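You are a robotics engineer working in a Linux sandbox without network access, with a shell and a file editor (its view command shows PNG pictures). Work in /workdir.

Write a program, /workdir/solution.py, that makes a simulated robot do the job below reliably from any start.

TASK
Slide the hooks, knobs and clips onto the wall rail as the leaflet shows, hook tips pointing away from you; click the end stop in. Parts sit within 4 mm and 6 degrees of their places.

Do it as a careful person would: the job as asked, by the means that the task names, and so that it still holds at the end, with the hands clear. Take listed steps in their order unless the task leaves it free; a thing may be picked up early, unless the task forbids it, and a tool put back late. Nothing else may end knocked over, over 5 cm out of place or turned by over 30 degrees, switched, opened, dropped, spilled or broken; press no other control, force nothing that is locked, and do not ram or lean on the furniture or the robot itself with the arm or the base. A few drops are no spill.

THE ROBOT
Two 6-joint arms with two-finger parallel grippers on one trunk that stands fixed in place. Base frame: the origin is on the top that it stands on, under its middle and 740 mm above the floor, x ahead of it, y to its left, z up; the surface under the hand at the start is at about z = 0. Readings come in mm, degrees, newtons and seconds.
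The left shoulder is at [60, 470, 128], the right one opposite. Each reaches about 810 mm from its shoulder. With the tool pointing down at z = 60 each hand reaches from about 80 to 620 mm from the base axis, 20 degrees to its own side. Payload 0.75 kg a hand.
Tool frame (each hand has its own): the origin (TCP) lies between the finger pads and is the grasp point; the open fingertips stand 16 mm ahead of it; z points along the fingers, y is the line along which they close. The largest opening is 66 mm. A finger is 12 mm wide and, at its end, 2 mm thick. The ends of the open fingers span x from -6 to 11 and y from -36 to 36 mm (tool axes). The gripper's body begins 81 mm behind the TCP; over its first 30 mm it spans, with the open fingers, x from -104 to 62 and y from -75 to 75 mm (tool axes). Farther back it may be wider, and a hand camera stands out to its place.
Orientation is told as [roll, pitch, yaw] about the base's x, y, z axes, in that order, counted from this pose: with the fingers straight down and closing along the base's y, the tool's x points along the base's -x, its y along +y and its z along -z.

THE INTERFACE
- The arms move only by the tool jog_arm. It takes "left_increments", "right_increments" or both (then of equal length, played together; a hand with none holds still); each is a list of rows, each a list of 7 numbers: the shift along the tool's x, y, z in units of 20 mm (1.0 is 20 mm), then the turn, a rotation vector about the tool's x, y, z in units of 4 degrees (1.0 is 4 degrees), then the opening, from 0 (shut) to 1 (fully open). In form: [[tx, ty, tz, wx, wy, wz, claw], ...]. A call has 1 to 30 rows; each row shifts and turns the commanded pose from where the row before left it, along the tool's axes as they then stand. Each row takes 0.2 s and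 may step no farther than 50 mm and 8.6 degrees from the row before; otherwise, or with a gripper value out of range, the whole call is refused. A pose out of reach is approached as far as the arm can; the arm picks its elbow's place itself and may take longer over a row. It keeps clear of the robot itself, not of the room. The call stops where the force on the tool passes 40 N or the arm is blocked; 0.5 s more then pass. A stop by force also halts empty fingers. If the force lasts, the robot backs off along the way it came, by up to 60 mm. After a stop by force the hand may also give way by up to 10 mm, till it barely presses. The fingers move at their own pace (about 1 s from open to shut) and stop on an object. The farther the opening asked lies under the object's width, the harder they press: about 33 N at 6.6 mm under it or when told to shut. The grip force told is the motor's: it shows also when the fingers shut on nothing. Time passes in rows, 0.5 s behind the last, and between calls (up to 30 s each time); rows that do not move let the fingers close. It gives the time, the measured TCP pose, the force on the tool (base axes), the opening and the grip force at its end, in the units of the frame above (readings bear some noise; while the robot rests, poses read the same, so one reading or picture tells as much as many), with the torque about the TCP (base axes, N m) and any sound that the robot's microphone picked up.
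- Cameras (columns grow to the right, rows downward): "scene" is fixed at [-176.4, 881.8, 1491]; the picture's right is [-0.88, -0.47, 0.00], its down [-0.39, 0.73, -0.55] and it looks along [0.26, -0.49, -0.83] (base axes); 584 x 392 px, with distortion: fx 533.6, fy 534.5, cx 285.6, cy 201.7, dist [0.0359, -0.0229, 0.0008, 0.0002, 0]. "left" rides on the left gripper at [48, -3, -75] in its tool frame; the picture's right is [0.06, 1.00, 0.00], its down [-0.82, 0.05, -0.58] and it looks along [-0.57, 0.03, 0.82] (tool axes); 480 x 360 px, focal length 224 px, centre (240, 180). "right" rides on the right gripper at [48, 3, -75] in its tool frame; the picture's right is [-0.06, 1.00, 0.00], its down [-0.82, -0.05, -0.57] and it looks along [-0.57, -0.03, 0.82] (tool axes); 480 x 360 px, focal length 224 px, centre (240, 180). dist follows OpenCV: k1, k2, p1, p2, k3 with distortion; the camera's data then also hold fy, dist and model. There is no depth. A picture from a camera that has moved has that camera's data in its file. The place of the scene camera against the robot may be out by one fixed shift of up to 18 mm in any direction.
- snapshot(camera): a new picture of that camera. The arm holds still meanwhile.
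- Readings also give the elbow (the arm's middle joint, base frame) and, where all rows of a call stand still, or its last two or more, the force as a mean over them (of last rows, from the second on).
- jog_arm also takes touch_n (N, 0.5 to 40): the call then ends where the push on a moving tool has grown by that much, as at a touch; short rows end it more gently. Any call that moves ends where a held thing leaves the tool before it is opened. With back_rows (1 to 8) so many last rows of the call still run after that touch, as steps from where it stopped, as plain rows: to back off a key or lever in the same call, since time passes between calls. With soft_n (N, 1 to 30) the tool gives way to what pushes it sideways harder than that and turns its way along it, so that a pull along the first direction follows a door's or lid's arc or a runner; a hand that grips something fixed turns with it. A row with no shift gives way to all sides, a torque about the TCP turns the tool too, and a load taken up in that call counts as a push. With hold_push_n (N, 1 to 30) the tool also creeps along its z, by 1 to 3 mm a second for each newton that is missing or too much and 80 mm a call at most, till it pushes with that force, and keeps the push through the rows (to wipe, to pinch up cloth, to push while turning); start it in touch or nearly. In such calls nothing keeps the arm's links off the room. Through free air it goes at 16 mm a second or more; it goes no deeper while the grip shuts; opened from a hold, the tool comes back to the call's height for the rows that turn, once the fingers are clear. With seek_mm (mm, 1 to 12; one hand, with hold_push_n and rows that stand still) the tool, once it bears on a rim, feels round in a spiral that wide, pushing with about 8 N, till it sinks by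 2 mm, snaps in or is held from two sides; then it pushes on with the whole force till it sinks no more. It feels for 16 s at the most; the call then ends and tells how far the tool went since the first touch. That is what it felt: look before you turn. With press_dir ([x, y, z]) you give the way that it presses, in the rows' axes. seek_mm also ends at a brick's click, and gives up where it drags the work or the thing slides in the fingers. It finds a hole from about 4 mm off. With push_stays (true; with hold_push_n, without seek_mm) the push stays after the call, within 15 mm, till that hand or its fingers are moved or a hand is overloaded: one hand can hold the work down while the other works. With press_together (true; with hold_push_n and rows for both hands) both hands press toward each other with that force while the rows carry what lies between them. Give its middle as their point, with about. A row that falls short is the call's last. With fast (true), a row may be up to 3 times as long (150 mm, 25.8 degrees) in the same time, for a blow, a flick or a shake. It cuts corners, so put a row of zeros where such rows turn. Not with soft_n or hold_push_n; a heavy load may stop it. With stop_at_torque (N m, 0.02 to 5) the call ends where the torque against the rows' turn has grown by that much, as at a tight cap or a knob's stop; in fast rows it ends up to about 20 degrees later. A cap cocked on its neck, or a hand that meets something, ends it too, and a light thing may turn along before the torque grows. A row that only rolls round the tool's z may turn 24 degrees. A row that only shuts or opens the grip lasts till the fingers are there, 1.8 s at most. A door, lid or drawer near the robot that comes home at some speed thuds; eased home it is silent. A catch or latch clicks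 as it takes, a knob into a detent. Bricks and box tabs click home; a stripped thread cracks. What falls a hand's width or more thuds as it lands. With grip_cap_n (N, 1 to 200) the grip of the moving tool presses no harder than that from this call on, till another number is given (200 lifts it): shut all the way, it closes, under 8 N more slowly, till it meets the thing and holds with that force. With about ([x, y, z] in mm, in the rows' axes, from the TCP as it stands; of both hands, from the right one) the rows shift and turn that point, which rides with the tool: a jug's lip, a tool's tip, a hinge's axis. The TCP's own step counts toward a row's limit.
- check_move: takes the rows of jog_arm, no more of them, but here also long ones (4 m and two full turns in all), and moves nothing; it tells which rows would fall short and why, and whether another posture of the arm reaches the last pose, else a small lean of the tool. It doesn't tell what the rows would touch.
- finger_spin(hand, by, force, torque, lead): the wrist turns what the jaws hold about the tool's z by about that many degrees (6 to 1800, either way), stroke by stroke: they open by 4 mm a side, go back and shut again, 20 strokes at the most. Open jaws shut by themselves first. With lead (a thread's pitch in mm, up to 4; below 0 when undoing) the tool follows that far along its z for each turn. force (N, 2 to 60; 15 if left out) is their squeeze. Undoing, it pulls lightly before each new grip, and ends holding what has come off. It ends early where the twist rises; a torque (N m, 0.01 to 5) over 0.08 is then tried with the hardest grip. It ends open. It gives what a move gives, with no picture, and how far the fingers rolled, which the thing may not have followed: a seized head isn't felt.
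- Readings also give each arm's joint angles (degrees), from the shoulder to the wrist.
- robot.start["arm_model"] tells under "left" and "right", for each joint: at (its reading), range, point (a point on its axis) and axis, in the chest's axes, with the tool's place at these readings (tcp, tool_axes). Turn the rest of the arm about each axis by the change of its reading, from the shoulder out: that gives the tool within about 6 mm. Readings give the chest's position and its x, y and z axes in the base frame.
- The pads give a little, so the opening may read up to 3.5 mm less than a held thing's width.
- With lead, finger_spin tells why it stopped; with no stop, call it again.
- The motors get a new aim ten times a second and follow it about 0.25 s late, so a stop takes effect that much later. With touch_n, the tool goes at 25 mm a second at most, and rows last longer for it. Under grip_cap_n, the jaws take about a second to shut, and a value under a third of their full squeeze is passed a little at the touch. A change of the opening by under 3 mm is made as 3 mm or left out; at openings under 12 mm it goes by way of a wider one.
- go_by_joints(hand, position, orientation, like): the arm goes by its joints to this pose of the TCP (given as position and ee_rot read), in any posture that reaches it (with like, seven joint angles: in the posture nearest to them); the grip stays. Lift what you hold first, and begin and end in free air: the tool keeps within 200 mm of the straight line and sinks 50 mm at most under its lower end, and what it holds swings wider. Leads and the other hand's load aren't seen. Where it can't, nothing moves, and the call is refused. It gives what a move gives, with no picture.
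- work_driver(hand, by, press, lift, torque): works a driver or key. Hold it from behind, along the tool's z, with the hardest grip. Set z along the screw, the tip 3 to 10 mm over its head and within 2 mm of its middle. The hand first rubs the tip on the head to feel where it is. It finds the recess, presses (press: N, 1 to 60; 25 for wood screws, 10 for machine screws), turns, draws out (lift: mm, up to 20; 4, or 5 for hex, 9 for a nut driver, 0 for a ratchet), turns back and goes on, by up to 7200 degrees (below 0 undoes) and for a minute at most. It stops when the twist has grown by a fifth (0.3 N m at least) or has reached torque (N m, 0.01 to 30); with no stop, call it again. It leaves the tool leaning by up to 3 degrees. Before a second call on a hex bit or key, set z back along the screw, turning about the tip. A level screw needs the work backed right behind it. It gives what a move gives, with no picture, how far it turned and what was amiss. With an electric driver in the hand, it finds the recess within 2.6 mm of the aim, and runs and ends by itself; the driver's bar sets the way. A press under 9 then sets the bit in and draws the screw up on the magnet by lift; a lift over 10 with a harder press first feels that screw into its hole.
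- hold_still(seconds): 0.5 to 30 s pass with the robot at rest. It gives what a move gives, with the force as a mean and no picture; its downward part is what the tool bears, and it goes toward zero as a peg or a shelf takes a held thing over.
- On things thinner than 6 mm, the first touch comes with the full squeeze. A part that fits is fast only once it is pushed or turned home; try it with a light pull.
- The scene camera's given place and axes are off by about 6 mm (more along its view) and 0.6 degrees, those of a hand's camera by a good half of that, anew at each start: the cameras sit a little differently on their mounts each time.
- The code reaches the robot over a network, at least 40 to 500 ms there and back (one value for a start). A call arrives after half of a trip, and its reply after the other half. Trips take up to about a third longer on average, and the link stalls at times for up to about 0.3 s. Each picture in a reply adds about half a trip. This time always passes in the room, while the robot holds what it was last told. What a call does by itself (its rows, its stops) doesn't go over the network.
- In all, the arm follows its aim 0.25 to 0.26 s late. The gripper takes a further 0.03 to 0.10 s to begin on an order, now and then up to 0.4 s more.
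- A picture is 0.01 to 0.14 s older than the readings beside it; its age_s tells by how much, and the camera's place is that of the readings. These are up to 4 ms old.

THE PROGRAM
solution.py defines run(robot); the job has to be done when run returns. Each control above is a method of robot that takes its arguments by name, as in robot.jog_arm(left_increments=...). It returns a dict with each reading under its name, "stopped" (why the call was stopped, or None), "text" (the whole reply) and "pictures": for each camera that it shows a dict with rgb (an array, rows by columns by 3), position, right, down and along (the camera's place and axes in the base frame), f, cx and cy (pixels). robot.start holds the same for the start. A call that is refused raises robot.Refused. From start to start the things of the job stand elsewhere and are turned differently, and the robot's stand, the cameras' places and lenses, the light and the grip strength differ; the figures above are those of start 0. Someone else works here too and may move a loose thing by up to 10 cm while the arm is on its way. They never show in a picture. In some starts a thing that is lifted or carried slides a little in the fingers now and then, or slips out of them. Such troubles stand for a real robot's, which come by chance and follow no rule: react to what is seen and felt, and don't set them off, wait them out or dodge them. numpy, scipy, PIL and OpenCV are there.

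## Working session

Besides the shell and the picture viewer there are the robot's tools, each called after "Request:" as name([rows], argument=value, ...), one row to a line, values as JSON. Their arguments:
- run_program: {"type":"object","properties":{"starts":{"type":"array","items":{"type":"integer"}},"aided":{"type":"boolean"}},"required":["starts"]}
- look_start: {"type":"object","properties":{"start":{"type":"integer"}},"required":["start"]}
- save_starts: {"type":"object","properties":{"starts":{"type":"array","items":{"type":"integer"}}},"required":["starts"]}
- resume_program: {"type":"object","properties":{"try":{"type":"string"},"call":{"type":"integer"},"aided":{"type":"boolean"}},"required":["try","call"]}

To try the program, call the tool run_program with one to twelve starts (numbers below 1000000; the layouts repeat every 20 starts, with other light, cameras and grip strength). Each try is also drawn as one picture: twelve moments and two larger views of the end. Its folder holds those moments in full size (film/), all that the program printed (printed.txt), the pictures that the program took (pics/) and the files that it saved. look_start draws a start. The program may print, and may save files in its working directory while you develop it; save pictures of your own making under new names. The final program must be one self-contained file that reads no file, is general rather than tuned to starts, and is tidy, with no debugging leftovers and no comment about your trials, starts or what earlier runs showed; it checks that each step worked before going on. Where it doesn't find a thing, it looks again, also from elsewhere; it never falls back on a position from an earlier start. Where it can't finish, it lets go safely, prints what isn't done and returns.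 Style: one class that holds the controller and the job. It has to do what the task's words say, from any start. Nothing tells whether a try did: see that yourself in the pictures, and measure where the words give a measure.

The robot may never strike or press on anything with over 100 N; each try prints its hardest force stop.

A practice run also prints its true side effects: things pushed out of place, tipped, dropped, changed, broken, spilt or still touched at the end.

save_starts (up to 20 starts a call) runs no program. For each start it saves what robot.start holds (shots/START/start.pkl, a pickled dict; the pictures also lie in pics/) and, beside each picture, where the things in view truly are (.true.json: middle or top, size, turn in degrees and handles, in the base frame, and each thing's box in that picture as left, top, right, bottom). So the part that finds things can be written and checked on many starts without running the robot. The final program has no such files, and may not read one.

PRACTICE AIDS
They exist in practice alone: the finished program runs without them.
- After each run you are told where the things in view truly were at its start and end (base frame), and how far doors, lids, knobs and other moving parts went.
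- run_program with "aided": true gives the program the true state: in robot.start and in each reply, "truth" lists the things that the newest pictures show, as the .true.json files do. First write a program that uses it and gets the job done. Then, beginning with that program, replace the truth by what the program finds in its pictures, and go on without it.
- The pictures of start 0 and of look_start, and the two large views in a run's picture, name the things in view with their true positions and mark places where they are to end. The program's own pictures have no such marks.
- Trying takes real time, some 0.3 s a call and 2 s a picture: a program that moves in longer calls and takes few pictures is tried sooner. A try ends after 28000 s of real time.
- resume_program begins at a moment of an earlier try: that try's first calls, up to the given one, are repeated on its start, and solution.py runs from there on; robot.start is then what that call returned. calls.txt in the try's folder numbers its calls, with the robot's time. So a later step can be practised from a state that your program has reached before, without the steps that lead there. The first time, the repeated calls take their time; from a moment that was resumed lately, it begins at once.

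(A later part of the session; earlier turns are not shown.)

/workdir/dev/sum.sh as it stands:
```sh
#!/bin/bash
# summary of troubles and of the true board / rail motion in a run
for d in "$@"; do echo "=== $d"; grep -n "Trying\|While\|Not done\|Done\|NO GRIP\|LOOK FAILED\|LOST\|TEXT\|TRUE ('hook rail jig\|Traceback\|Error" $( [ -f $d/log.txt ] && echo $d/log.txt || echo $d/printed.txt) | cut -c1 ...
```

```bash
cd /workdir; grep -n "TRUE ('wall rail\|TRUE ('hook rail jig\|ADVANCE\|SLIDE\|PICK" runs/017_start5/printed.txt | head -50; sed -n 262,345p runs/017_start5/printed.txt | cut -c1-230
```

```text
12:[   1    3.8]        TRUE ('wall rail', 375, 125, 31, -90, 0)
13:[   1    3.8]        TRUE ('hook rail jig board', 375, 125, 17, -90, 0)
53:[  27   44.3] ADVANCE clip
54:[  27   44.3]   PICK left clip 
89:[  51   76.3] ADVANCE clip
90:[  51   76.3]   PICK right clip 
139:[  80  113.9]   SLIDE right 311.0
148:[  86  121.4] ADVANCE clip
149:[  86  121.4]   PICK left clip 
163:[  98  138.1]   SLIDE left 311.0
181:[ 107  150.8]        TRUE ('wall rail', 374, 125, 31, -90, 2)
194:[ 113  158.1]        TRUE ('wall rail', 374, 125, 33, -90, 3)
199:[ 115  160.2]        TRUE ('wall rail', 374, 125, 35, -90, 5)
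207:[ 120  165.7] ADVANCE clip
208:[ 120  165.7] ADVANCE hook
209:[ 120  165.7]   PICK right hook 
252:[ 145  195.2]   SLIDE right 273.0
260:[ 151  203.2] ADVANCE hook
261:[ 151  203.2]   PICK left hook 
277:[ 164  221.6]   SLIDE left 273.0
300:[ 175  236.7]        TRUE ('wall rail', 374, 126, 35, -90, 3)
305:[ 177  239.5]        TRUE ('wall rail', 374, 126, 39, -90, 4)
310:[ 179  241.8]        TRUE ('wall rail', 374, 126, 42, -90, 5)
317:[ 182  244.8]          TRUE ('wall rail', 374, 125, 34, -89, 13)
320:[ 184  246.9] ADVANCE hook
321:[ 184  246.9] ADVANCE knob
322:[ 184  246.9]   PICK left knob 
359:[ 209  281.4] ADVANCE knob
360:[ 209  281.4]   PICK right knob 
393:[ 229  307.9]          TRUE ('wall rail', 376, 125, 39, -90, 3)
402:[ 232  312.1]        TRUE ('wall rail', 377, 127, 39, -90, 3)
409:[ 234  314.7]        TRUE ('wall rail', 378, 131, 39, -89, 3)
413:[ 235  314.7]   SLIDE right 241.0
421:[ 237  318.1]          TRUE ('wall rail', 377, 130, 38, -89, 5)
424:[ 239  320.4] ADVANCE knob
425:[ 239  320.4]   PICK left knob 
440:[ 252  338.4]   SLIDE left 241.0
444:[ 253  340.9]        TRUE ('wall rail', 373, 162, 39, -88, 6)
451:[ 255  343.5]        TRUE ('wall rail', 372, 196, 40, -88, 6)
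458:[ 257  346.1]        TRUE ('wall rail', 373, 230, 40, -89, 5)
465:[ 259  348.6]        TRUE ('wall rail', 373, 264, 42, -89, 6)
472:[ 261  351.2]        TRUE ('wall rail', 371, 294, 44, -89, 7)
479:[ 263  353.6]        TRUE ('wall rail', 370, 303, 45, -88, 7)
487:[ 266  357.0]          TRUE ('wall rail', 369, 301, 43, -82, 1)
491:[ 267  359.2]        TRUE ('wall rail', 369, 303, 43, -84, 4)
494:[ 268  359.2] ADVANCE knob
495:[ 268  359.2] ADVANCE hook
496:[ 268  359.2]   PICK right hook 
[ 151  203.2]     PARK right
[ 152  207.2]       move right [ -30.7 -324.2  198.9] err [-2.  -3.2  3.3] [ 0.3 -0.9  0.2] F [3.2, 1.0, 1.0] lag [ 1.1  0.7 -0.5 -1.  -0.1  1.1]
[ 153  210.6]     move left [-0.7 75.  87. ] err [ 0.2  1.9 -1.2] [ 0.1 -0.6 -0.1] F [-3.1, 5.7, -2.4] lag [ 0.  -0.8 -0.1  0.6 -0.3 -0.1]
[ 154  210.6]     LOOK 61 left 0.13s shift [ 0.6 -0.1 -0.3 -0.  -0.1  0.1] jig 0.65 rail 1.00/122 [-0.9  0.6 -0.1] J [ 1.9 -8.4 -0.2] fing 1.00 | hook 1.00/1.00 [-0.7 74.9 -0.1]
[ 155  212.6]     move left [-0.7 74.9 66. ] err [ 0.3 -0.7 -0.1] [ 0.1  0.2 -0.1] F [3.4, -4.9, 0.8] lag [ 0.  -0.8 -0.1  0.5 -0.1 -0.2]
[ 156  212.6]     LOOK 62 left 0.13s shift [ 0.1 -0.4  0.   0.  -0.1  0. ] jig 0.60 rail 0.99/135 [-0.8  0.4 -0.1] J [ 1.8 -8.3 -0.2] fing 1.00 | hook 0.97/1.00 [-0.6 75.  -0.1]
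[ 157  214.8]     move left [-0.6 75.  31. ] err [ 0.9 -0.5  0.3] [-0.   0.3 -0.1] F [1.2, -1.0, 0.9] lag [ 0.1 -0.8 -0.   0.3  0.1 -0.2]
[ 158  214.8]     LOOK 63 left 0.12s shift [-0.1 -0.1  1.  -0.  -0.2  0. ] jig 0.55 rail 0.99/138 [-0.8  0.5 -0.1] J [ 1.8 -8.3 -0.2] fing 1.00 | hook 0.83/1.00 [-0.6 74.7 -0.1]
[ 159  217.0]     move left [-0.6 74.7 16. ] err [-0.6  0.2 -0.8] [-0.  -0.4 -0.1] F [1.1, -2.0, 1.1] lag [ 0.  -1.   0.2  0.5 -0.2 -0.5]
[ 160  217.0]     LOOK 64 left 0.11s shift [ 0.  -0.1  0.2 -0.  -0.   0. ] jig 0.61 rail 0.99/136 [-0.7  0.5 -0.1] J [ 1.7 -8.3 -0.2] fing 0.88 | hook 0.88/1.00 [-0.5 74.8 -0.1]
[ 161  218.7]      nudge [-0.5 74.8 11. ] err [-1.4  0.5 -3.6] [-0.  -0.2  0.2] F [-0.2, 0.1, 0.9]
[ 162  220.2]      nudge [-0.5 74.8 11. ] err [ 0.5 -0.5 -0.8] [0.3 0.1 0.1] F [-0.5, -0.2, -0.9]
[ 163  221.6]        TRUE ('sliding hook', 378, 31, 53, -89, 0)
[ 164  221.6]     LOOK 65 left 0.09s shift [-0.1  1.3 -0.2  0.  -0.1  0.3] jig 0.58 rail 0.98/140 [-0.3  0.5 -0. ] J [ 2.  -8.5 -0.1] fing 0.00
[ 164  221.6]          held hook 0.81 rail-rel [ 0.  73.6  4.  -0.  -0.   0. ] tips in part [ 0.5 -1.3  8.2] op 29.2
[ 164  221.6]   SLIDE left 273.0
[ 165  224.1]        TRUE ('sliding hook', 378, 64, 53, -89, 1)
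[ 165  224.1]     move left [  0.3 107.8   9.2] err [-0.  -1.9  3. ] [ 0.1  0.3 -0.1] F [1.9, -4.4, 0.0] lag [ 0.  -1.2 -0.2  0.4  0.2 -0.2]
[ 166  224.1]     LOOK 66 left 0.11s shift [ 0.1 -0.1  0.  -0.  -0.   0. ] jig 0.57 rail 0.96/117 [-0.1  0.5  0. ] J [ 2.1 -8.4 -0.1] fing 0.00
[ 166  224.1]          held hook 0.81 rail-rel [  0.  107.7   4.   -0.    0.    0. ] tips in part [ 0.5 -2.4  8.1] op 29.2
[ 167  226.7]        TRUE ('sliding hook', 378, 97, 53, -90, 1)
[ 167  226.7]     move left [  0.3 140.8   9.2] err [-0.3 -2.3  3. ] [ 0.3  0.2 -0. ] F [2.1, -4.5, 0.5] lag [ 0.  -1.1 -0.1  0.4  0.1 -0.2]
[ 168  226.7]     LOOK 67 left 0.11s shift [-0.4 -0.1 -0.1  0.1  0.   0. ] jig 0.75 rail 0.97/111 [-0.1  0.5  0.1] J [ 2.1 -8.4 -0.1] fing 0.00
[ 168  226.7]          held hook 0.64 rail-rel [ -0.  140.7   4.   -0.   -0.    0. ] tips in part [ 0.5 -2.3  8.3] op 29.2
[ 169  229.2]        TRUE ('sliding hook', 377, 130, 53, -90, 1)
[ 169  229.2]     move left [  0.1 174.    9.3] err [-0.1 -2.2  3.1] [ 0.4  0.4 -0. ] F [2.6, -3.7, 1.8] lag [ 0.  -1.1 -0.1  0.4  0.1 -0.2]
[ 170  229.2]     LOOK 68 left 0.11s shift [-0.2 -0.3 -0.2 -0.   0.  -0.2] jig 0.66 rail 0.95/99 [0.5 0.5 0.2] J [ 2.1 -8.5 -0.1] fing 0.00
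[ 170  229.2]          held hook 0.74 rail-rel [  0.  173.9   4.    0.   -0.   -0. ] tips in part [ 0.4 -2.4  8.6] op 29.2
[ 171  231.8]        TRUE ('sliding hook', 376, 162, 53, -90, 2)
[ 171  231.8]     move left [  0.2 207.    9.6] err [-0.6 -3.1  3.1] [0.4 0.6 0. ] F [1.9, -4.3, 0.7] lag [ 0.  -1.1 -0.1  0.4  0.1 -0.2]
[ 172  231.8]     LOOK 69 left 0.11s shift [ 0.3 -0.1 -0.8 -0.4  0.2 -0. ] jig 0.52 rail 0.99/86 [0.3 0.5 0.1] J [ 2.1 -8.4 -0.1] fing 0.00
[ 172  231.8]          held hook 0.71 rail-rel [ -0.  205.8   4.    0.    0.   -0. ] tips in part [-0.2 -2.7  9.5] op 29.2
[ 173  234.3]        TRUE ('broom clip', 373, 265, 54, -90, 2)
[ 173  234.3]        TRUE ('sliding hook', 376, 194, 53, -90, 2)
[ 173  234.3]     move left [ -0.5 238.6  10.5] err [-0.4 -3.1  3. ] [ 0.4  0.7 -0. ] F [1.9, -3.0, -0.6] lag [ 0.  -1.  -0.1  0.4  0.1 -0.2]
[ 174  234.3]     LOOK 70 left 0.11s shift [-0.1 -0.3  0.6 -0.4 -0.1  0. ] jig 0.69 rail 0.91/70 [0.2 0.5 0.1] J [ 2.  -8.5 -0.1] fing 0.00
[ 174  234.3]          held hook 0.58 rail-rel [  0.  238.3   4.   -0.    0.   -0. ] tips in part [-0.4 -3.2  8.9] op 29.2
[ 175  236.7]        TRUE ('sliding hook', 375, 211, 55, -90, 4)
[ 175  236.7]        TRUE ('wall rail', 374, 126, 35, -90, 3)
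[ 175  236.7]     move left [ -0.7 262.3   9.9] err [-0.3 -9.3  5.1] [0.7 1.6 0.3] F [5.0, -9.5, 0.1] lag [ 0.  -1.  -0.1  0.3  0.1 -0.2]
[ 176  236.7]     LOOK 71 left 0.12s shift [-1.3 -0.5  2.4 -0.1 -0.7  0.1] jig 0.47 rail 0.91/65 [0.5 0.4 0. ] J [ 1.8 -8.9 -0.1] fing 0.00 | clip 0.80/0.93 [  0.3 311.1   0. ]
[ 176  236.7]          held hook 0.46 rail-rel [ -0.  256.8   4.    0.   -0.   -0. ] tips in part [-0.7 -3.   8.4] op 29.2
[ 177  239.5]        TRUE ('sliding hook', 375, 220, 57, -90, 5)
[ 177  239.5]        TRUE ('wall rail', 374, 126, 39, -90, 4)
[ 177  239.5]     move left [ -0.4 271.4   9.5] err [ 0.1 -9.   4.7] [ 0.9  1.2 -0. ] F [2.9, -8.1, 0.3] lag [ 0.  -1.  -0.1  0.3  0.1 -0.2]
[ 178  239.5]     LOOK 72 left 0.11s shift [ 0.1 -0.9 -0.7 -0.1  0.5 -0. ] jig 0.32 rail 0.52/69 [ 0.7  0.4 -0. ] J [ 1.6 -9.2 -0.1] fing 0.00 | clip 0.64/0.92 [  0.9 313.3  -0. ]
[ 178  239.5]          held hook 0.34 rail-rel [ -0.  265.3   4.    0.    0.   -0. ] tips in part [-0.4 -3.4 10.9] op 29.2
[ 179  241.8]        TRUE ('sliding hook', 374, 225, 58, -90, 6)
[ 179  241.8]        TRUE ('wall rail', 374, 126, 42, -90, 5)
[ 179  241.8]     move left [  0.5 273.   11.9] err [-0.1 -6.1  4.3] [0.7 0.9 0.1] F [3.7, -6.1, -1.4] lag [ 0.  -1.  -0.1  0.3  0.1 -0.2]
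[ 180  241.8]     LOOK 73 left 0.11s shift [-0.4  0.2 -0.   0.8 -0.   0.2] jig 0.30 rail 0.46/81 [ 0.7  0.4 -0. ] J [ 1.4 -9.5 -0.1] fing 0.00 | clip 0.33/0.94 [  1. 315.  -0.]
[ 180  241.8]          held hook 0.24 rail-rel [ -0.  273.4   4.    0.   -0.   -0. ] tips in part [-0.5 -6.5 12.2] op 29.2
[ 180  241.8]     RELEASE left
[ 182  244.8]          TRUE ('broom clip', 368, 265, 56, -89, 13)
[ 182  244.8]          TRUE ('sliding hook', 370, 224, 56, -89, 13)
[ 182  244.8]          TRUE ('wall rail', 374, 125, 34, -89, 13)
[ 183  246.9]     move left [  0.1 266.6  76. ] err [-1.1  0.9  0.8] [ 0.1  0.2 -0.4] F [-0.3, -0.1, -2.3] lag [ 0.1 -0.6 -0.5  0.2  0.3 -0.5]
[ 184  246.9]     LOOK 74 left 0.16s shift [ 2.2  1.3 -2.9  0.3  0.3 -0.1] jig 0.75 rail 0.89/57 [ 1.   0.4 -0. ] J [ 1.5 -9.3 -0.1] fing 1.00 | hook 0.31/1.00 [  1.2 270.8  -0. ] | clip 0.02/0.99 [  1.3 314.1  -0. ]
[ 184  246.9] ADVANCE hook
[ 184  246.9] ADVANCE knob
[ 184  246.9]   PICK left knob 
[ 185  250.1]     move left [-65.5 490.8  81.1] err [-0.5 -2.5  2.6] [ 1.2  0.8 -0.2] F [3.0, -0.9, -0.4] lag [ 0.1  0.4 -0.6 -0.5  0.6 -0.1]
[ 186  250.1]     LOOK 75 left 0.12s shift [0.3 1.  1.2 0.  0.  0. ] jig 1.00 rail 0.00/0 [ 1.   0.4 -0. ] J [ 1.5 -8.9 -0.1] fing 1.00 | knob 0.92/1.00 [-65.4 490.7   0.1]
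[ 187  252.0]     move left [-65.4 490.7  60.1] err [ 0.5  0.6 -1.6] [-0.6  0.1  0.1] F [1.1, 0.3, 1.4] lag [ 0.3 -0.3 -0.2 -0.6  0.3  0.3]
[ 188  252.0]     LOOK 76 left 0.11s shift [-0.1  0.  -0.2 -0.  -0.   0. ] jig 1.00 rail 0.00/0 [ 1.   0.4 -0. ] J [ 1.5 -8.9 -0.1] fing 0.99 | knob 0.99/1.00 [-65.3 490.8  -0.5]
[ 189  254.2]     move left [-65.3 490.8  25.1] err [-0.6  0.1 -0.2] [-0.2 -0.  -0.1] F [0.8, -1.1, 1.8] lag [ 0.3 -0.4 -0.2 -0.5  0.1  0.2]
[ 190  254.2]     LOOK 77 left 0.09s shift [-0.2  0.1  0.3 -0.1 -0.   0.1] jig 1.00 rail 0.00/0 [ 1.   0.4 -0. ] J [ 1.5 -8.9 -0.2] fing 0.91 | knob 1.00/1.00 [-65.2 490.7  -0.3]
[ 191  256.1]     move left [-65.1 490.7  10.1] err [ 0.1 -0.7 -0.6] [ 0.  -0.   0.1] F [0.5, 0.2, 1.7] lag [ 0.1 -0.6 -0.2 -0.5  0.3  0.1]
[ 192  256.1]     LOOK 78 left 0.09s shift [ 0.1 -0.3 -0.1  0.1 -0.1  0. ] jig 1.00 rail 0.00/0 [ 1.   0.4 -0. ] J [ 1.5 -8.8 -0.2] fing 0.84 | knob 0.89/1.00 [-65.2 490.8  -0.3]
[ 193  257.8]      nudge [-65.2 490.8   5.1] err [ 0.6 -0.2  0.4] [0.1 0.  0. ] F [0.4, -0.1, 1.6]
[ 195  259.1]     LOOK 79 left 0.08s shift [ 0.1 -0.  -0.  -0.  -0.1 -0. ] jig 1.00 rail 0.00/0 [ 1.   0.4 -0. ] J [ 1.5 -8.8 -0.2] fing 0.00
[ 195  259.1]          held knob 0.80 rail-rel [-66.3 490.6  -0.3   0.9   0.2  -0.2] tips in part [ 0.1 -0.3  5.3] op 29.2
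[ 195  259.1]   CARRY left 
[ 196  261.0]        TRUE ('sliding knob', 308, 445, 63, -90, 1)
[ 196  261.0]     move left [-64.8 490.8  25.3] err [-1.8 -0.7 -0.4] [ 0.2 -0.5  0.1] F [0.4, -1.0, -2.8] lag [-0.5 -0.2 -0.6  0.1  0.5 -0.7]
[ 197  261.0]     LOOK 80 left 0.08s shift [-0.2 -0.1 -0.1  0.  -0.   0. ] jig 1.00 rail 0.00/0 [ 1.   0.4 -0. ] J [ 1.5 -8.8 -0.2] fing 0.00
[ 197  261.0]          held knob 0.88 rail-rel [-68.  490.2  19.7   0.4  -0.1  -0.2] tips in part [ 0.1 -0.2  5.3] op 29.2
[ 198  267.6]        TRUE ('sliding knob', 278, 16, 59, -90, 1)
[ 198  267.6]     move left [-99.9  59.8  25.3] err [ 3.2  1.2 -4. ] [ 0.  -0.6 -0.2] F [-1.6, 4.1, -0.9] lag [ 0.3 -1.3  0.3  0.3 -0.2 -0.2]
[ 199  269.0]        TRUE ('sliding knob', 275, 16, 59, -90, 0)
[ 199  269.0]      nudge [-99.9  59.8  25.3] err [-0.8  1.2 -4. ] [-0.1 -0.7  0.1] F [2.6, -4.5, -0.5]
[ 200  270.4]        TRUE ('sliding knob', 275, 13, 64, -90, 1)
[ 200  270.4]      nudge [-99.9  59.8  25.3] err [-0.6 -1.7  0.5] [ 0.2 -0.3  0.1] F [1.1, -2.0, -0.4]
[ 201  270.4]     LOOK 81 left 0.08s shift [-0.2  0.2  0.9 -0.1 -0.3  0.1] jig 0.95 rail 0.84/50 [1.8 0.4 0.1] J [ 1.8 -8.9 -0.1] fing 0.00
```

```bash
cd /workdir; sed -n 139,208p runs/017_start5/printed.txt | cut -c1-230; ls runs/017_start5 | head -20
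```

```text
[  80  113.9]   SLIDE right 311.0
[  81  116.2]        TRUE ('broom clip', 376, 25, 53, -90, 1)
[  81  116.2]     move right [ 0.2 75.   4.7] err [ 0.4 -1.   3.4] [-0.1  0.   0.4] F [-3.9, -5.0, 2.8] lag [ 0.  -0.1 -0.3 -0.3  0.3  0.2]
[  82  116.2]     LOOK 31 right 0.08s shift [-0.1  0.2 -0.3  0.1 -0.   0. ] jig 0.61 rail 0.94/100 [0.2 0.1 0.1] J [ 1.9 -8.8 -0.1] fing 0.00
[  82  116.2]          held clip 0.78 rail-rel [-0.  69.2  4.  -0.   0.   0. ] tips in part [0.3 4.7 4.3] op 29.2
[  82  116.2]     RELEASE right
[  83  118.0]          TRUE ('broom clip', 376, 25, 55, -90, 1)
[  85  121.4]     move right [ 0.5 73.5 76. ] err [ 0.5 -0.3 -0.1] [0.1 0.5 0.2] F [-4.2, -6.2, -1.7] lag [-0.1 -0.8  0.9  0.1 -0.7 -0.2]
[  86  121.4]     LOOK 32 right 0.11s shift [ 0.9 -0.3 -1.1 -0.   0.1  0.1] jig 0.55 rail 0.99/106 [0.4 0.1 0.1] J [ 2.  -8.5 -0.1] fing 1.00 | clip 0.97/1.00 [ 0.2 69.4  0.1]
[  86  121.4] ADVANCE clip
[  86  121.4]   PICK left clip 
[  86  121.4]     PARK right
[  87  125.4]       move right [ -31.  -324.2  199.4] err [-1.9 -1.5  2.3] [ 0.2 -0.8 -0.2] F [3.2, 1.1, 1.5] lag [ 0.7  0.5 -0.4 -0.9  0.   0.9]
[  88  128.8]     move left [ 0.2 69.4 87. ] err [-1.7 -1.2 -3.2] [-0.1 -0.5  0.2] F [-3.2, 6.1, -0.7] lag [-0.2 -1.2  0.4  0.4 -0.4 -0.2]
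[  89  128.8]     LOOK 33 left 0.11s shift [ 0.5  0.8 -0.7  0.3 -0.   0.1] jig 0.56 rail 0.99/144 [ 0.3 -0.1  0.1] J [ 2.1 -8.3 -0.1] fing 1.00 | clip 0.96/1.00 [ 0.1 69.4  0.1]
[  90  130.8]     move left [ 0.1 69.4 66. ] err [-0.3  0.4 -4.7] [-0.2 -0.2  0.1] F [4.5, -6.6, 0.6] lag [-0.2 -1.4  0.   0.4 -0.1 -0.1]
[  91  130.8]     LOOK 34 left 0.12s shift [ 0.1 -0.3  0.7 -0.1 -0.1  0.1] jig 0.51 rail 0.99/148 [ 0.  -0.1  0.1] J [ 2.1 -8.2 -0.1] fing 1.00 | clip 0.82/1.00 [-0.1 69.2  0.1]
[  92  133.0]     move left [-0.1 69.2 31. ] err [ 1.6 -0.9  3.7] [0.2 0.2 0.2] F [-0.4, -1.5, 1.6] lag [-0.1 -1.4  0.8  0.4 -0.5  0.2]
[  93  133.0]     LOOK 35 left 0.11s shift [-0.1 -0.   0.6 -0.1 -0.1  0.1] jig 0.43 rail 0.97/156 [-0.1 -0.1  0.1] J [ 2.1 -8.4 -0.1] fing 1.00 | clip 0.79/1.00 [-0.3 69.   0.1]
[  94  134.9]     move left [-0.3 69.  16. ] err [1.  0.9 0.6] [ 0.1  0.1 -0.1] F [0.5, -0.7, 2.0] lag [-0.  -1.1  0.4  0.4 -0.2  0.2]
[  95  134.9]     LOOK 36 left 0.11s shift [ 0.   0.1  0.5 -0.  -0.1 -0. ] jig 0.48 rail 0.97/140 [-0.2 -0.1  0.1] J [ 2.3 -8.5 -0.1] fing 0.84 | clip 0.92/1.00 [-0.3 68.8  0.1]
[  96  136.7]      nudge [-0.3 68.8 11. ] err [ 1.2 -0.4 -0.3] [-0.2 -0.4 -0.2] F [-3.1, 5.6, -0.3]
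[  98  138.1]     LOOK 37 left 0.10s shift [-0.2 -0.3 -0.3  0.  -0.   0. ] jig 0.49 rail 0.89/144 [-0.1 -0.1  0.1] J [ 2.2 -8.4 -0.1] fing 0.00
[  98  138.1]          held clip 0.76 rail-rel [ 0.  67.7  4.   0.   0.   0. ] tips in part [ 0.4 -2.5  6.7] op 29.2
[  98  138.1]   SLIDE left 311.0
[  99  140.7]        TRUE ('broom clip', 375, 58, 53, -90, 0)
[  99  140.7]     move left [  0.1 100.1   7.7] err [-0.9 -1.3  3. ] [ 0.2  0.4 -0. ] F [2.5, -5.2, 3.6] lag [ 0.  -1.4  0.9  0.4 -0.5  0. ]
[ 100  140.7]     LOOK 38 left 0.09s shift [-0.1 -0.9 -0.2 -0.2 -0.1 -0.2] jig 0.59 rail 0.98/117 [-0.1 -0.1  0.1] J [ 2.1 -8.3 -0.1] fing 0.00
[ 100  140.7]          held clip 0.72 rail-rel [  0.  101.7   4.    0.   -0.   -0. ] tips in part [ 0.4 -2.7  6.9] op 29.2
[ 101  143.2]        TRUE ('broom clip', 374, 92, 53, -90, 1)
[ 101  143.2]     move left [  0.1 134.    7.9] err [-0.4 -0.8  2.9] [ 0.1  0.4 -0.1] F [1.9, -4.8, 2.8] lag [ 0.  -1.3  0.8  0.4 -0.5  0. ]
[ 102  143.2]     LOOK 39 left 0.09s shift [ 0.3  0.2 -0.4 -0.  -0.   0. ] jig 0.49 rail 0.98/122 [-0.2 -0.1  0.1] J [ 2.1 -8.2 -0.1] fing 0.00
[ 102  143.2]          held clip 0.62 rail-rel [ -0.  136.1   4.   -0.   -0.    0. ] tips in part [-0.2 -3.1  7.2] op 29.2
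[ 103  145.8]        TRUE ('broom clip', 374, 126, 54, -90, 1)
[ 103  145.8]     move left [ -0.6 167.9   8.2] err [-0.2 -1.6  3. ] [ 0.6  0.7 -0. ] F [3.0, -4.3, 3.1] lag [ 0.  -1.2  0.7  0.4 -0.5 -0. ]
[ 104  145.8]     LOOK 40 left 0.10s shift [-0.3 -0.1 -0.4 -0.  -0.   0.1] jig 0.57 rail 0.94/118 [-0.1 -0.1  0.1] J [ 2.  -8.3 -0.1] fing 0.00
[ 104  145.8]          held clip 0.66 rail-rel [ -0. 170.   4.   0.   0.  -0.] tips in part [-0.4 -3.3  7.6] op 29.2
[ 105  148.3]        TRUE ('broom clip', 374, 160, 54, -90, 2)
[ 105  148.3]     move left [ -0.8 201.6   8.6] err [-0.2 -1.1  3.3] [ 0.7  0.6 -0.1] F [3.9, -3.8, 1.3] lag [ 0.  -1.2  0.7  0.4 -0.4 -0. ]
[ 106  148.3]     LOOK 41 left 0.10s shift [ 0.3 -0.1 -0.4 -0.   0.1  0.1] jig 0.45 rail 0.95/110 [ 0.  -0.   0.1] J [ 2.  -8.2 -0.1] fing 0.00
[ 106  148.3]          held clip 0.53 rail-rel [ -0.  204.3   4.   -0.    0.    0. ] tips in part [-0.6 -4.   8.3] op 29.2
[ 107  150.8]        TRUE ('broom clip', 373, 192, 54, -90, 2)
[ 107  150.8]        TRUE ('wall rail', 374, 125, 31, -90, 2)
[ 107  150.8]     move left [ -0.9 235.3   9.3] err [-0.1 -2.4  3.2] [0.6 0.5 0.3] F [4.3, -5.0, 2.1] lag [ 0.  -1.2  0.6  0.4 -0.4 -0. ]
[ 108  150.8]     LOOK 42 left 0.10s shift [-0.   0.2  0.5  0.1 -0.2  0.1] jig 0.52 rail 0.91/97 [0.  0.  0.1] J [ 2.  -8.2 -0.1] fing 0.00
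[ 108  150.8]          held clip 0.39 rail-rel [  0.  238.1   4.   -0.   -0.    0. ] tips in part [-0.7 -5.2  8.1] op 29.2
[ 109  153.4]        TRUE ('broom clip', 373, 226, 54, -90, 3)
[ 109  153.4]     move left [ -1.3 267.9   9.1] err [ 0.2 -0.3  3.2] [ 0.7  0.6 -0.3] F [3.9, -3.8, 0.5] lag [ 0.  -1.1  0.6  0.3 -0.4 -0. ]
[ 110  153.4]     LOOK 43 left 0.10s shift [ 0.2 -0.   0.5  0.  -0.4  0. ] jig 0.78 rail 0.95/80 [0.1 0.2 0.1] J [ 2.  -8.2 -0.1] fing 0.00
[ 110  153.4]          held clip 0.35 rail-rel [  0. 272.   4.   0.  -0.   0.] tips in part [-0.6 -4.7  7.7] op 29.2
[ 111  155.7]        TRUE ('broom clip', 373, 257, 54, -89, 3)
[ 111  155.7]     move left [ -1.2 298.4   8.7] err [ 0.5 -0.7  3.3] [ 0.6  0.8 -0.3] F [3.0, -3.0, 0.3] lag [ 0.  -1.1  0.6  0.3 -0.4 -0. ]
[ 112  155.7]     LOOK 44 left 0.10s shift [-0.3  0.6  0.6 -0.1  0.2 -0. ] jig 0.58 rail 0.79/66 [0.1 0.2 0.2] J [ 2.  -8.3 -0.1] fing 0.00
[ 112  155.7]          held clip 0.27 rail-rel [ -0.  301.8   4.    0.   -0.    0. ] tips in part [-0.5 -4.   7.4] op 29.2
[ 113  158.1]        TRUE ('broom clip', 373, 263, 55, -89, 4)
[ 113  158.1]        TRUE ('wall rail', 374, 125, 33, -90, 3)
[ 113  158.1]     move left [ -1.3 308.1   8.4] err [-0.1 -4.   3.7] [ 0.7  1.  -0.1] F [5.8, -6.2, -0.7] lag [ 0.  -1.1  0.6  0.3 -0.4 -0. ]
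[ 114  158.1]     LOOK 45 left 0.11s shift [ 0.2  0.1  0.8 -0.1 -0.2  0.1] jig 0.49 rail 0.86/64 [0.3 0.2 0.2] J [ 2.1 -8.2 -0.1] fing 0.00
[ 114  158.1]          held clip 0.23 rail-rel [ -0.  307.5   4.    0.    0.   -0. ] tips in part [-0.6 -3.8  7.3] op 29.2
[ 115  160.2]        TRUE ('broom clip', 372, 266, 55, -89, 5)
[ 115  160.2]        TRUE ('wall rail', 374, 125, 35, -90, 5)
[ 115  160.2]     move left [ -1.5 310.4   8.3] err [-0.3 -3.8  3.6] [1.  0.8 0. ] F [5.4, -7.3, -0.5] lag [ 0.  -1.1  0.6  0.3 -0.4 -0. ]
[ 116  160.2]     LOOK 46 left 0.11s shift [-0.1 -0.3  0.2  0.1 -0.1 -0. ] jig 0.56 rail 0.78/60 [0.6 0.2 0.2] J [ 2.  -8.2 -0.1] fing 0.00
[ 116  160.2]          held clip 0.22 rail-rel [  0.  310.5   4.   -0.   -0.    0. ] tips in part [-0.9 -4.   7.7] op 29.2
[ 116  160.2]     RELEASE left
[ 118  163.4]          TRUE ('broom clip', 375, 265, 53, -90, 0)
[ 119  165.7]     move left [ -1.5 306.1  76. ] err [-2.8  1.4  0.5] [ 0.3  0.5 -0.3] F [-0.5, -0.9, -1.9] lag [ 0.1 -0.2 -0.6 -0.   0.4  0. ]
[ 120  165.7]     LOOK 47 left 0.15s shift [ 0.4 -0.3 -2.7  0.2  0.6 -0.1] jig 0.68 rail 1.00/47 [0.6 0.1 0.2] J [ 2.1 -8.3 -0.2] fing 0.92 | clip 0.83/1.00 [ -0.4 310.4   0.2]
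[ 120  165.7] ADVANCE clip
[ 120  165.7] ADVANCE hook
calls.txt
film
film.png
joints.log
pics
printed.txt
solution.py
v002.jpg
v003.jpg
v004.jpg
v005.jpg
v006.jpg
v008.jpg
v009.jpg
v010.jpg
v011.jpg
v012.jpg
v013.jpg
v014.jpg
v015.jpg
```

```bash
cd /workdir; N=70 dev/sum.sh runs/017_start3 | cut -c1-150
```

```text
=== runs/017_start3
13:[   1    4.8]        TRUE ('hook rail jig board', 375, 25, 17, -90, 0)
209:[ 119  156.0]          LOST hook [ 10.1 -75.6  -0.1   0.    0.1  -0.1] 0.00/1.00
211:Trying again: the hook isn't where it was
419:[ 242  298.6]        TRUE ('hook rail jig board', 378, 34, 17, -90, 0)
785:[ 471  579.1]          LOST hook [-84.4 -74.6  -0.1   0.   -0.   -0.5] 0.25/0.88
789:Trying again: the fingers don't get down beside the hook
840:[ 501  620.2]          LOST hook [-40.3 -94.4   0.    0.   -0.1 -31. ] 0.43/1.00
976:[ 573  709.9]     TEXT ['heard: thud']
1139:[ 703  889.6]          LOST knob [-100.4  148.8   -0.1    0.1    0.     0.5] 0.28/1.00
1144:Trying again: no knob is found within reach
1215:[ 762  971.1]          LOST knob [-101.2  149.3   -0.     0.     0.     0.9] 0.08/1.00
1220:Trying again: no knob is found within reach
1430:Trying again: no hook is found within reach
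1636:[1087 1410.6]     LOOK FAILED 470 0.29411764705882354 68
1637:Trying again: the rail isn't where it was
1740:Trying again: no hook is found within reach
2168:[1511 1989.7]     LOOK FAILED 664 0.29850746268656714 67
2169:Trying again: the rail isn't where it was
2272:Trying again: no hook is found within reach
2330:[1640 2164.8]     LOOK FAILED 723 0.29850746268656714 67
2331:Trying again: the rail isn't where it was
2434:Trying again: no hook is found within reach
2437:Not done, as it went wrong too often. Still to fit: hook, end stop.
```

```bash
cd /workdir; sed -n 395,425p runs/017_start3/printed.txt | cut -c1-230; echo ...; sed -n 765,842p runs/017_start3/printed.txt | cut -c1-250
```

```text
[ 234  289.5]       LOOK 96 right 0.09s shift [-0.4  0.5 -0.1  0.  -0.   0.1] jig 0.48 rail 0.85/92 [-0.   0.6  0.1] J [  6.5 -33.8  -5.5] fing 0.00
[ 234  289.5]            held knob 0.60 rail-rel [-0.7 27.1  7.6  0.2  0.4 -0.1] tips in part [0.1 3.1 4.2] op 29.2
[ 235  291.1]          TRUE ('sliding knob', 376, -115, 48, -90, 1)
[ 235  291.1]        nudge [ 0.1 30.7  5.2] err [0.9 1.3 2.8] [ 0.  -0.5  0.2] F [0.9, -0.9, 13.8]
[ 236  293.3]        TRUE ('sliding knob', 375, -100, 48, -90, 1)
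[ 236  293.3]     move right [ 0.  46.7  5.2] err [ 0.3 -0.5  3.2] [ 0.2  0.  -0. ] F [-3.0, -3.5, 2.8] lag [ 0.1 -0.2  0.1 -0.2 -0.   0.3]
[ 237  293.3]     LOOK 97 right 0.10s shift [-1.7  0.1  0.2 -0.   0.  -0. ] jig 0.65 rail 0.87/109 [-0.1  0.5  0.1] J [  6.5 -34.   -5.5] fing 0.00
[ 237  293.3]          held knob 0.56 rail-rel [ 0.3 44.4  4.2  0.2 -0.1 -0.1] tips in part [0.2 3.  4.3] op 29.2
[ 238  293.3]        FIND_IN_HAND True 0.66 [ 0.3 45.7  3.5  2.3  0.2 -0.6] [0.4 1.1 5.1]
[ 239  295.7]        TRUE ('sliding knob', 376, -88, 49, -90, 4)
[ 239  295.7]     move right [ 0.2 60.6  6.1] err [ 0.9 -1.9  2.9] [0.3 0.  0.2] F [-4.0, -5.8, 5.1] lag [ 0.1 -0.2  0.  -0.2 -0.   0.4]
[ 240  295.7]     LOOK 99 right 0.09s shift [-0.9  0.6  0.2  0.1 -0.   0.2] jig 0.65 rail 0.91/121 [0.2 0.4 0.1] J [  6.6 -34.2  -5.4] fing 0.00
[ 240  295.7]          held knob 0.57 rail-rel [ 0.1 57.1  4.4 -0.5 -0.2 -0.7] tips in part [0.4 2.  4.5] op 29.2
[ 241  295.7]        FIND_IN_HAND True 0.66 [ 0.7 55.4  5.1 -2.3 -0.5 -0.5] [0.2 3.  4.4]
[ 241  295.7]   SLIDE right 241.0
[ 242  298.6]        TRUE ('broom clip', 457, 280, 48, -90, 0)
[ 242  298.6]        TRUE ('sliding hook', 296, -211, 47, -90, 0)
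[ 242  298.6]        TRUE ('sliding knob', 312, 354, 43, -90, 0)
[ 242  298.6]        TRUE ('sliding hook', 379, 136, 52, -90, 0)
[ 242  298.6]        TRUE ('broom clip', 377, 174, 53, -90, 0)
[ 242  298.6]        TRUE ('sliding hook', 340, -231, 47, -121, 0)
[ 242  298.6]        TRUE ('sliding knob', 377, -57, 48, -90, 1)
[ 242  298.6]        TRUE ('sliding hook', 459, 355, 47, -90, 0)
[ 242  298.6]        TRUE ('end stop', 479, -247, 30, -90, 0)
[ 242  298.6]        TRUE ('hook rail jig board', 378, 34, 17, -90, 0)
[ 242  298.6]        TRUE ('wall rail', 378, 35, 31, -90, 0)
[ 242  298.6]     move right [ 0.2 93.8  5.4] err [ 2.2 -4.   3.2] [0.4 0.3 0.4] F [-2.0, -3.3, 3.5] lag [ 0.1 -0.2  0.  -0.3 -0.   0.4]
[ 243  298.6]     LOOK 101 right 0.11s shift [ 5.1  2.8 -0.4  0.   0.1 -0. ] jig 0.49 rail 0.87/86 [0.2 0.4 0.1] J [  7.  -32.3  -5.5] fing 0.00
[ 243  298.6]          held knob 0.67 rail-rel [-0.  80.9  4.   0.   0.  -0. ] tips in part [-0.4  3.3  4.2] op 29.2
[ 243  298.6]     RELEASE right
[ 246  303.6]     move right [-0.2 84.2 76. ] err [ 1.3 -1.3 -4.9] [-0.1  0.9  0.3] F [0.3, -0.7, -1.7] lag [ 0.2 -0.9  0.4  0.2 -0.4  0. ]
...
[ 458  561.2]   SLIDE left 171.0
[ 459  563.6]        TRUE ('broom clip', 378, 35, 53, -90, 0)
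[ 459  563.6]     move left [ -0.  172.3   6.8] err [-0.1 -2.9  3.1] [ 0.1  0.1 -0. ] F [3.2, -6.2, 1.4] lag [-0.1 -0.8  0.3  0.2 -0.1 -0.1]
[ 460  563.6]     LOOK 188 left 0.13s shift [ 0.1 -0.3 -0.2 -0.   0.1 -0.1] jig 0.79 rail 0.96/45 [0.6 0.7 0.1] J [ 11.3 -25.3  -5.3] fing 0.00 | hook 0.82/0.54 [  0.2 208.7   0.1]
[ 460  563.6]          held clip 0.67 rail-rel [  0.  168.9   4.    0.   -0.    0. ] tips in part [-0.1 -0.3  6. ] op 29.2
[ 460  563.6]     RELEASE left
[ 463  568.7]     move left [  0.2 169.1  76. ] err [-0.2 -0.2 -3.8] [-0.2 -0.2  0. ] F [0.2, 1.3, -1.8] lag [-0.1 -1.1  0.2  0.1  0.1 -0. ]
[ 464  568.7]     LOOK 189 left 0.15s shift [ 0.6 -0.5 -0.8  0.  -0.1  0.1] jig 0.65 rail 1.00/34 [0.5 0.6 0.1] J [ 11.2 -25.1  -5.3] fing 0.99 | clip 0.87/1.00 [  0.2 169.8   0.1] | hook 0.98/0.62 [  0.1 208.4   0.1]
[ 464  568.7] ADVANCE clip
[ 464  568.7] ADVANCE hook
[ 464  568.7]   PICK right hook 
[ 464  568.7]     PARK left
[ 465  572.4]       move left [-45.1 509.3 197.5] err [-2.1  0.4  1.2] [0.7 0.6 0. ] F [3.2, -1.1, 0.0] lag [ 0.1  0.3 -0.5 -0.3  0.5  0.3]
[ 466  575.0]     move right [-39.5 -92.5  80.9] err [0.4 0.2 3.6] [-0.1 -0.4 -0.1] F [1.4, 0.0, 1.4] lag [ 0.4  0.2 -0.2 -0.3 -0.1  0.7]
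[ 467  575.0]     LOOK 190 right 0.13s shift [-0.1  1.3  0.3  0.1  0.1 -0.1] jig 0.79 rail 0.74/66 [0.8 0.9 0.2] J [ 11.4 -25.2  -5.2] fing 0.88 | hook 0.96/1.00 [-85.3 -75.3   0. ] | hook 0.96/1.00 [-40.8 -94.5 -31.2]
[ 468  577.1]     move right [-39.5 -92.3  59.9] err [-0.4  0.9 -0.5] [-0.3  0.   0.2] F [0.0, 0.7, 1.3] lag [ 0.3  0.  -0.1 -0.6 -0.1  0.7]
[ 469  577.1]     LOOK 191 right 0.12s shift [-0.1  0.1 -0.   0.1 -0.1 -0. ] jig 0.81 rail 0.78/65 [1.  1.  0.2] J [ 11.4 -25.1  -5.2] fing 0.93 | hook 0.95/0.96 [-85.5 -75.4  -0.1] | hook 0.97/1.00 [-40.9 -94.5 -31.2]
[ 470  579.1]        TRUE ('sliding hook', 304, -210, 50, -88, 20)
[ 470  579.1]     move right [-39.7 -92.4  24.9] err [14.   1.1 20. ] [ 1.6 -3.7  1. ] F [8.1, -0.9, 20.7] lag [ 0.3  0.  -0.1 -0.5 -0.1  0.7]
[ 471  579.1]     LOOK 192 right 0.54s shift [ 0.1  0.3 -0.   0.  -0.1  0.1] jig 0.79 rail 0.69/52 [0.9 1.1 0.2] J [ 11.6 -25.1  -5.2] fing 0.84 | hook 0.98/1.00 [-41.2 -94.9 -31.3]
[ 471  579.1]          LOST hook [-84.4 -74.6  -0.1   0.   -0.   -0.5] 0.25/0.88
[ 472  581.8]        TRUE ('sliding hook', 297, -210, 49, -70, 42)
[ 472  581.8]     move right [-40.  -92.7  10. ] err [10.   9.8 23. ] [ 1.  -4.5  1.7] F [5.0, 2.1, 30.8] lag [ 0.3  0.  -0.1 -0.5 -0.1  0.6]
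[ 473  581.8]     LOOK 193 right 0.31s shift [-0.4 -0.1 -0.   0.1 -0.  -0. ] jig 0.77 rail 0.78/69 [1.2 1.2 0.2] J [ 11.7 -25.1  -5.2] fing 0.87 | hook 0.98/1.00 [-41.2 -94.7 -31. ]
Trying again: the fingers don't get down beside the hook
[ 473  581.8] LET_GO left
[ 473  581.8] LET_GO right
[ 474  584.2]      TRUE ('sliding hook', 297, -206, 90, -78, 37)
[ 474  584.2]   move right [-29.7 -82.7  76. ] err [ 0.2 -0.4  1.2] [ 0.2 -0.1  0.2] F [-0.8, 0.2, -2.2] lag [ 0.3  0.2 -0.2 -0.2 -0.1  0.3]
[ 475  584.2]   LOOK 194 right 0.31s shift [-0.3 -0.3  0.2 -0.2  0.2 -0.1] jig 0.82 rail 0.73/56 [1.2 1.5 0.3] J [ 11.8 -25.2  -5.2] fing 0.74 | hook 1.00/0.80 [-40.8 -94.8 -31.1]
[ 475  584.2] ADVANCE hook
[ 475  584.2]   SURVEY right  115
[ 476  587.0]        TRUE ('sliding hook', 321, -112, 132, -49, 40)
[ 476  587.0]     move right [  0.  40. 115.] err [-2.2  0.4  1.4] [-0.  -0.3  0.3] F [-2.7, -3.5, -1.4] lag [ 0.1  0.4 -0.8 -0.3  0.4  0.1]
[ 477  587.0]     LOOK 195 right 0.21s shift [-0.7 -0.7  0.2  0.2 -0.1 -0.2] jig 0.68 rail 1.00/98 [1.1 1.1 0.2] J [ 11.7 -25.4  -5.3] fing 0.85
[ 478  589.4]        TRUE ('sliding hook', 382, -213, 131, -50, 41)
[ 478  589.4]     move right [ 60. -60. 115.] err [-0.  -0.9 -1.2] [-0.7  0.3  0.1] F [3.6, 2.4, 0.4] lag [ 0.3 -0.3 -0.1 -0.3 -0.6  0.2]
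[ 479  589.4]     LOOK 196 right 0.28s shift [-0.8 -0.7 -0.5 -0.2 -0.   0. ] jig 0.61 rail 0.70/71 [0.9 1.2 0.2] J [ 11.4 -25.5  -5.3] fing 0.79
[ 480  591.8]        TRUE ('sliding hook', 382, -321, 129, -51, 39)
[ 480  591.8]     move right [  60. -170.  115.] err [ 0.7  0.1 -1.4] [-0.  -0.6  0.1] F [3.0, 1.5, -0.3] lag [ 0.6 -0.3 -0.4 -0.8  0.1  0.8]
[ 481  591.8]     LOOK 197 right 0.25s shift [-0.1 -0.3 -0.3  0.   0.  -0.1] jig 0.54 rail 0.51/76 [0.8 1.2 0.2] J [ 11.3 -25.4  -5.3] fing 0.85
[ 482  594.1]        TRUE ('sliding hook', 261, -321, 133, -52, 39)
[ 482  594.1]     move right [ -60. -170.  115.] err [ 0.7 -0.2  3.7] [ 0.3 -0.6 -0.2] F [2.0, 0.9, 0.2] lag [ 0.7  0.3 -0.2 -0.8 -0.1  1.1]
[ 483  594.1]     LOOK 198 right 0.08s shift [-0.5  0.8  0.1  0.1 -0.1 -0. ] jig 0.61 rail 0.51/75 [0.9 1.3 0.2] J [ 11.4 -25.5  -5.3] fing 0.75
[ 484  596.3]        TRUE ('sliding hook', 260, -212, 131, -54, 40)
[ 484  596.3]     move right [-60. -60. 115.] err [-0.9 -1.6  0.1] [0.  0.1 0.1] F [-2.0, -0.6, -1.6] lag [ 0.5  0.3 -0.6 -0.4 -0.1  0.6]
[ 485  596.3]     LOOK 199 right 0.10s shift [-0.1  0.3 -0.1 -0.  -0.1  0.1] jig 0.69 rail 0.66/82 [0.9 1.4 0.2] J [ 11.4 -25.4  -5.3] fing 0.86 | hook 1.00/0.42 [-40.8 -94.4 -31.1]
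[ 485  596.3]   SURVEY left  115
[ 485  596.3]     PARK right
[ 486  599.0]          TRUE ('sliding hook', 278, -381, 218, -56, 45)
[ 486  599.0]       move right [ -42.  -230.5  199.3] err [-0.3 -0.7  0.6] [ 0.5 -0.6 -0. ] F [-0.2, -0.1, -2.3] lag [ 0.8  0.6 -0.9 -0.7  0.6  0.9]
[ 487  602.0]        TRUE ('sliding hook', 278, -380, 218, -58, 44)
[ 487  602.0]     move left [-60. 220. 115.] err [0.1 1.3 0.2] [ 0.2  0.1 -0.1] F [-2.7, 3.2, -1.1] lag [ 0.  -0.3 -0.3  0.1  0.3  0. ]
[ 488  602.0]     LOOK 200 left 0.15s shift [-0.3  0.6  0.1  0.1 -0.   0.1] jig 0.77 rail 0.88/52 [0.8 1.4 0.3] J [ 11.4 -25.4  -5.3] fing 0.93
[ 489  604.6]        TRUE ('sliding hook', 278, -379, 219, -60, 44)
[ 489  604.6]     move left [ 60. 220. 115.] err [-1.  -1.1 -0.3] [-0.2 -0.3 -0. ] F [-4.6, 4.4, -1.2] lag [-0.2 -1.   0.9  0.1 -0.6 -0.1]
[ 490  604.6]     LOOK 201 left 0.22s shift [-0.1 -0.6  0.4 -0.2  0.  -0.3] jig 0.59 rail 1.00/3 [0.8 1.3 0.3] J [ 11.1 -25.4  -5.3] fing 0.85
[ 491  607.6]        TRUE ('sliding hook', 277, -378, 220, -63, 44)
[ 491  607.6]     move left [ 60. 380. 115.] err [-1.  -0.7 -1.7] [-0.1  0.   0. ] F [3.1, -3.1, -0.1] lag [-0.2 -0.7 -0.  -0.1  0.1 -0. ]
[ 492  607.6]     LOOK 202 left 0.11s shift [-0.7  0.2 -0.2 -0.1  0.   0.1] jig 0.66 rail 0.61/28 [0.9 0.9 0.2] J [ 11.1 -25.8  -5.3] fing 0.81
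[ 493  609.9]     move left [-60. 380. 115.] err [ 0.8 -0.6  3.6] [ 0.4  0.5 -0.1] F [2.8, -2.0, 0.8] lag [-0.  -0.2  0.3 -0.1  0.  -0. ]
[ 494  609.9]     LOOK 203 left 0.10s shift [ 0.4  0.3 -0.5  0.1  0.  -0.1] jig 0.82 rail 1.00/26 [0.9 0.7 0.2] J [ 11.2 -25.8  -5.3] fing 0.98
[ 494  609.9]   SURVEY right  150
[ 494  609.9]     PARK left
[ 495  612.3]          TRUE ('sliding hook', 277, -377, 220, -66, 44)
[ 495  612.3]       move left [-45.6 510.  197.7] err [-1.6  0.1  1.3] [0.3 0.8 0.1] F [-0.2, -0.6, -2.1] lag [ 0.3  0.2 -0.2 -0.6  0.3  0.4]
[ 496  615.7]        TRUE ('sliding hook', 340, -53, 167, -66, 44)
[ 496  615.7]     move right [ 25.  90. 150.] err [-2.5  2.2 -0.1] [ 0.1  0.3 -0.1] F [-1.9, -2.5, -1.0] lag [-0.1 -0.1 -0.1  0.1 -0.1  0.2]
[ 497  615.7]     LOOK 204 right 0.14s shift [-0.1 -0.2 -0.7  0.1 -0.1 -0.1] jig 0.62 rail 1.00/54 [1.  0.7 0.2] J [ 11.2 -25.6  -5.3] fing 0.84
[ 498  617.9]        TRUE ('sliding hook', 403, -151, 161, -69, 45)
[ 498  617.9]     move right [ 85. -10. 150.] err [ 1.4  1.8 -6.4] [-0.5  0.1  0.5] F [3.6, 3.1, 1.5] lag [ 0.1 -1.   0.1 -0.3 -0.  -0.1]
[ 499  617.9]     LOOK 205 right 0.11s shift [-0.4 -0.6 -0.3 -0.1  0.  -0. ] jig 0.37 rail 0.87/91 [0.7 0.8 0.2] J [ 11.2 -25.6  -5.3] fing 0.83
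[ 500  620.2]        TRUE ('sliding hook', 402, -263, 167, -69, 46)
[ 500  620.2]     move right [  85. -120.  150.] err [ 0.2 -1.  -0.7] [-0.5 -0.2 -0.1] F [4.6, 2.4, 1.3] lag [ 0.5 -0.6  0.  -0.6 -0.3  0.7]
[ 501  620.2]     LOOK 206 right 0.25s shift [-1.5  0.1  0.   0.  -0.1 -0.1] jig 0.48 rail 0.52/82 [0.6 0.8 0.2] J [ 11.  -25.7  -5.3] fing 0.68 | stop 0.88/1.00 [ 100.3 -112.8   -0.2]
[ 501  620.2]          LOST hook [-40.3 -94.4   0.    0.   -0.1 -31. ] 0.43/1.00
[ 502  622.5]        TRUE ('sliding hook', 283, -268, 167, -70, 46)
[ 502  622.5]     move right [ -35. -120.  150.] err [ 1.1 -4.4  1. ] [ 0.2 -0.4 -0.2] F [3.3, 0.8, 1.1] lag [ 1.2  0.3 -0.7 -0.7  0.1  1.6]
```

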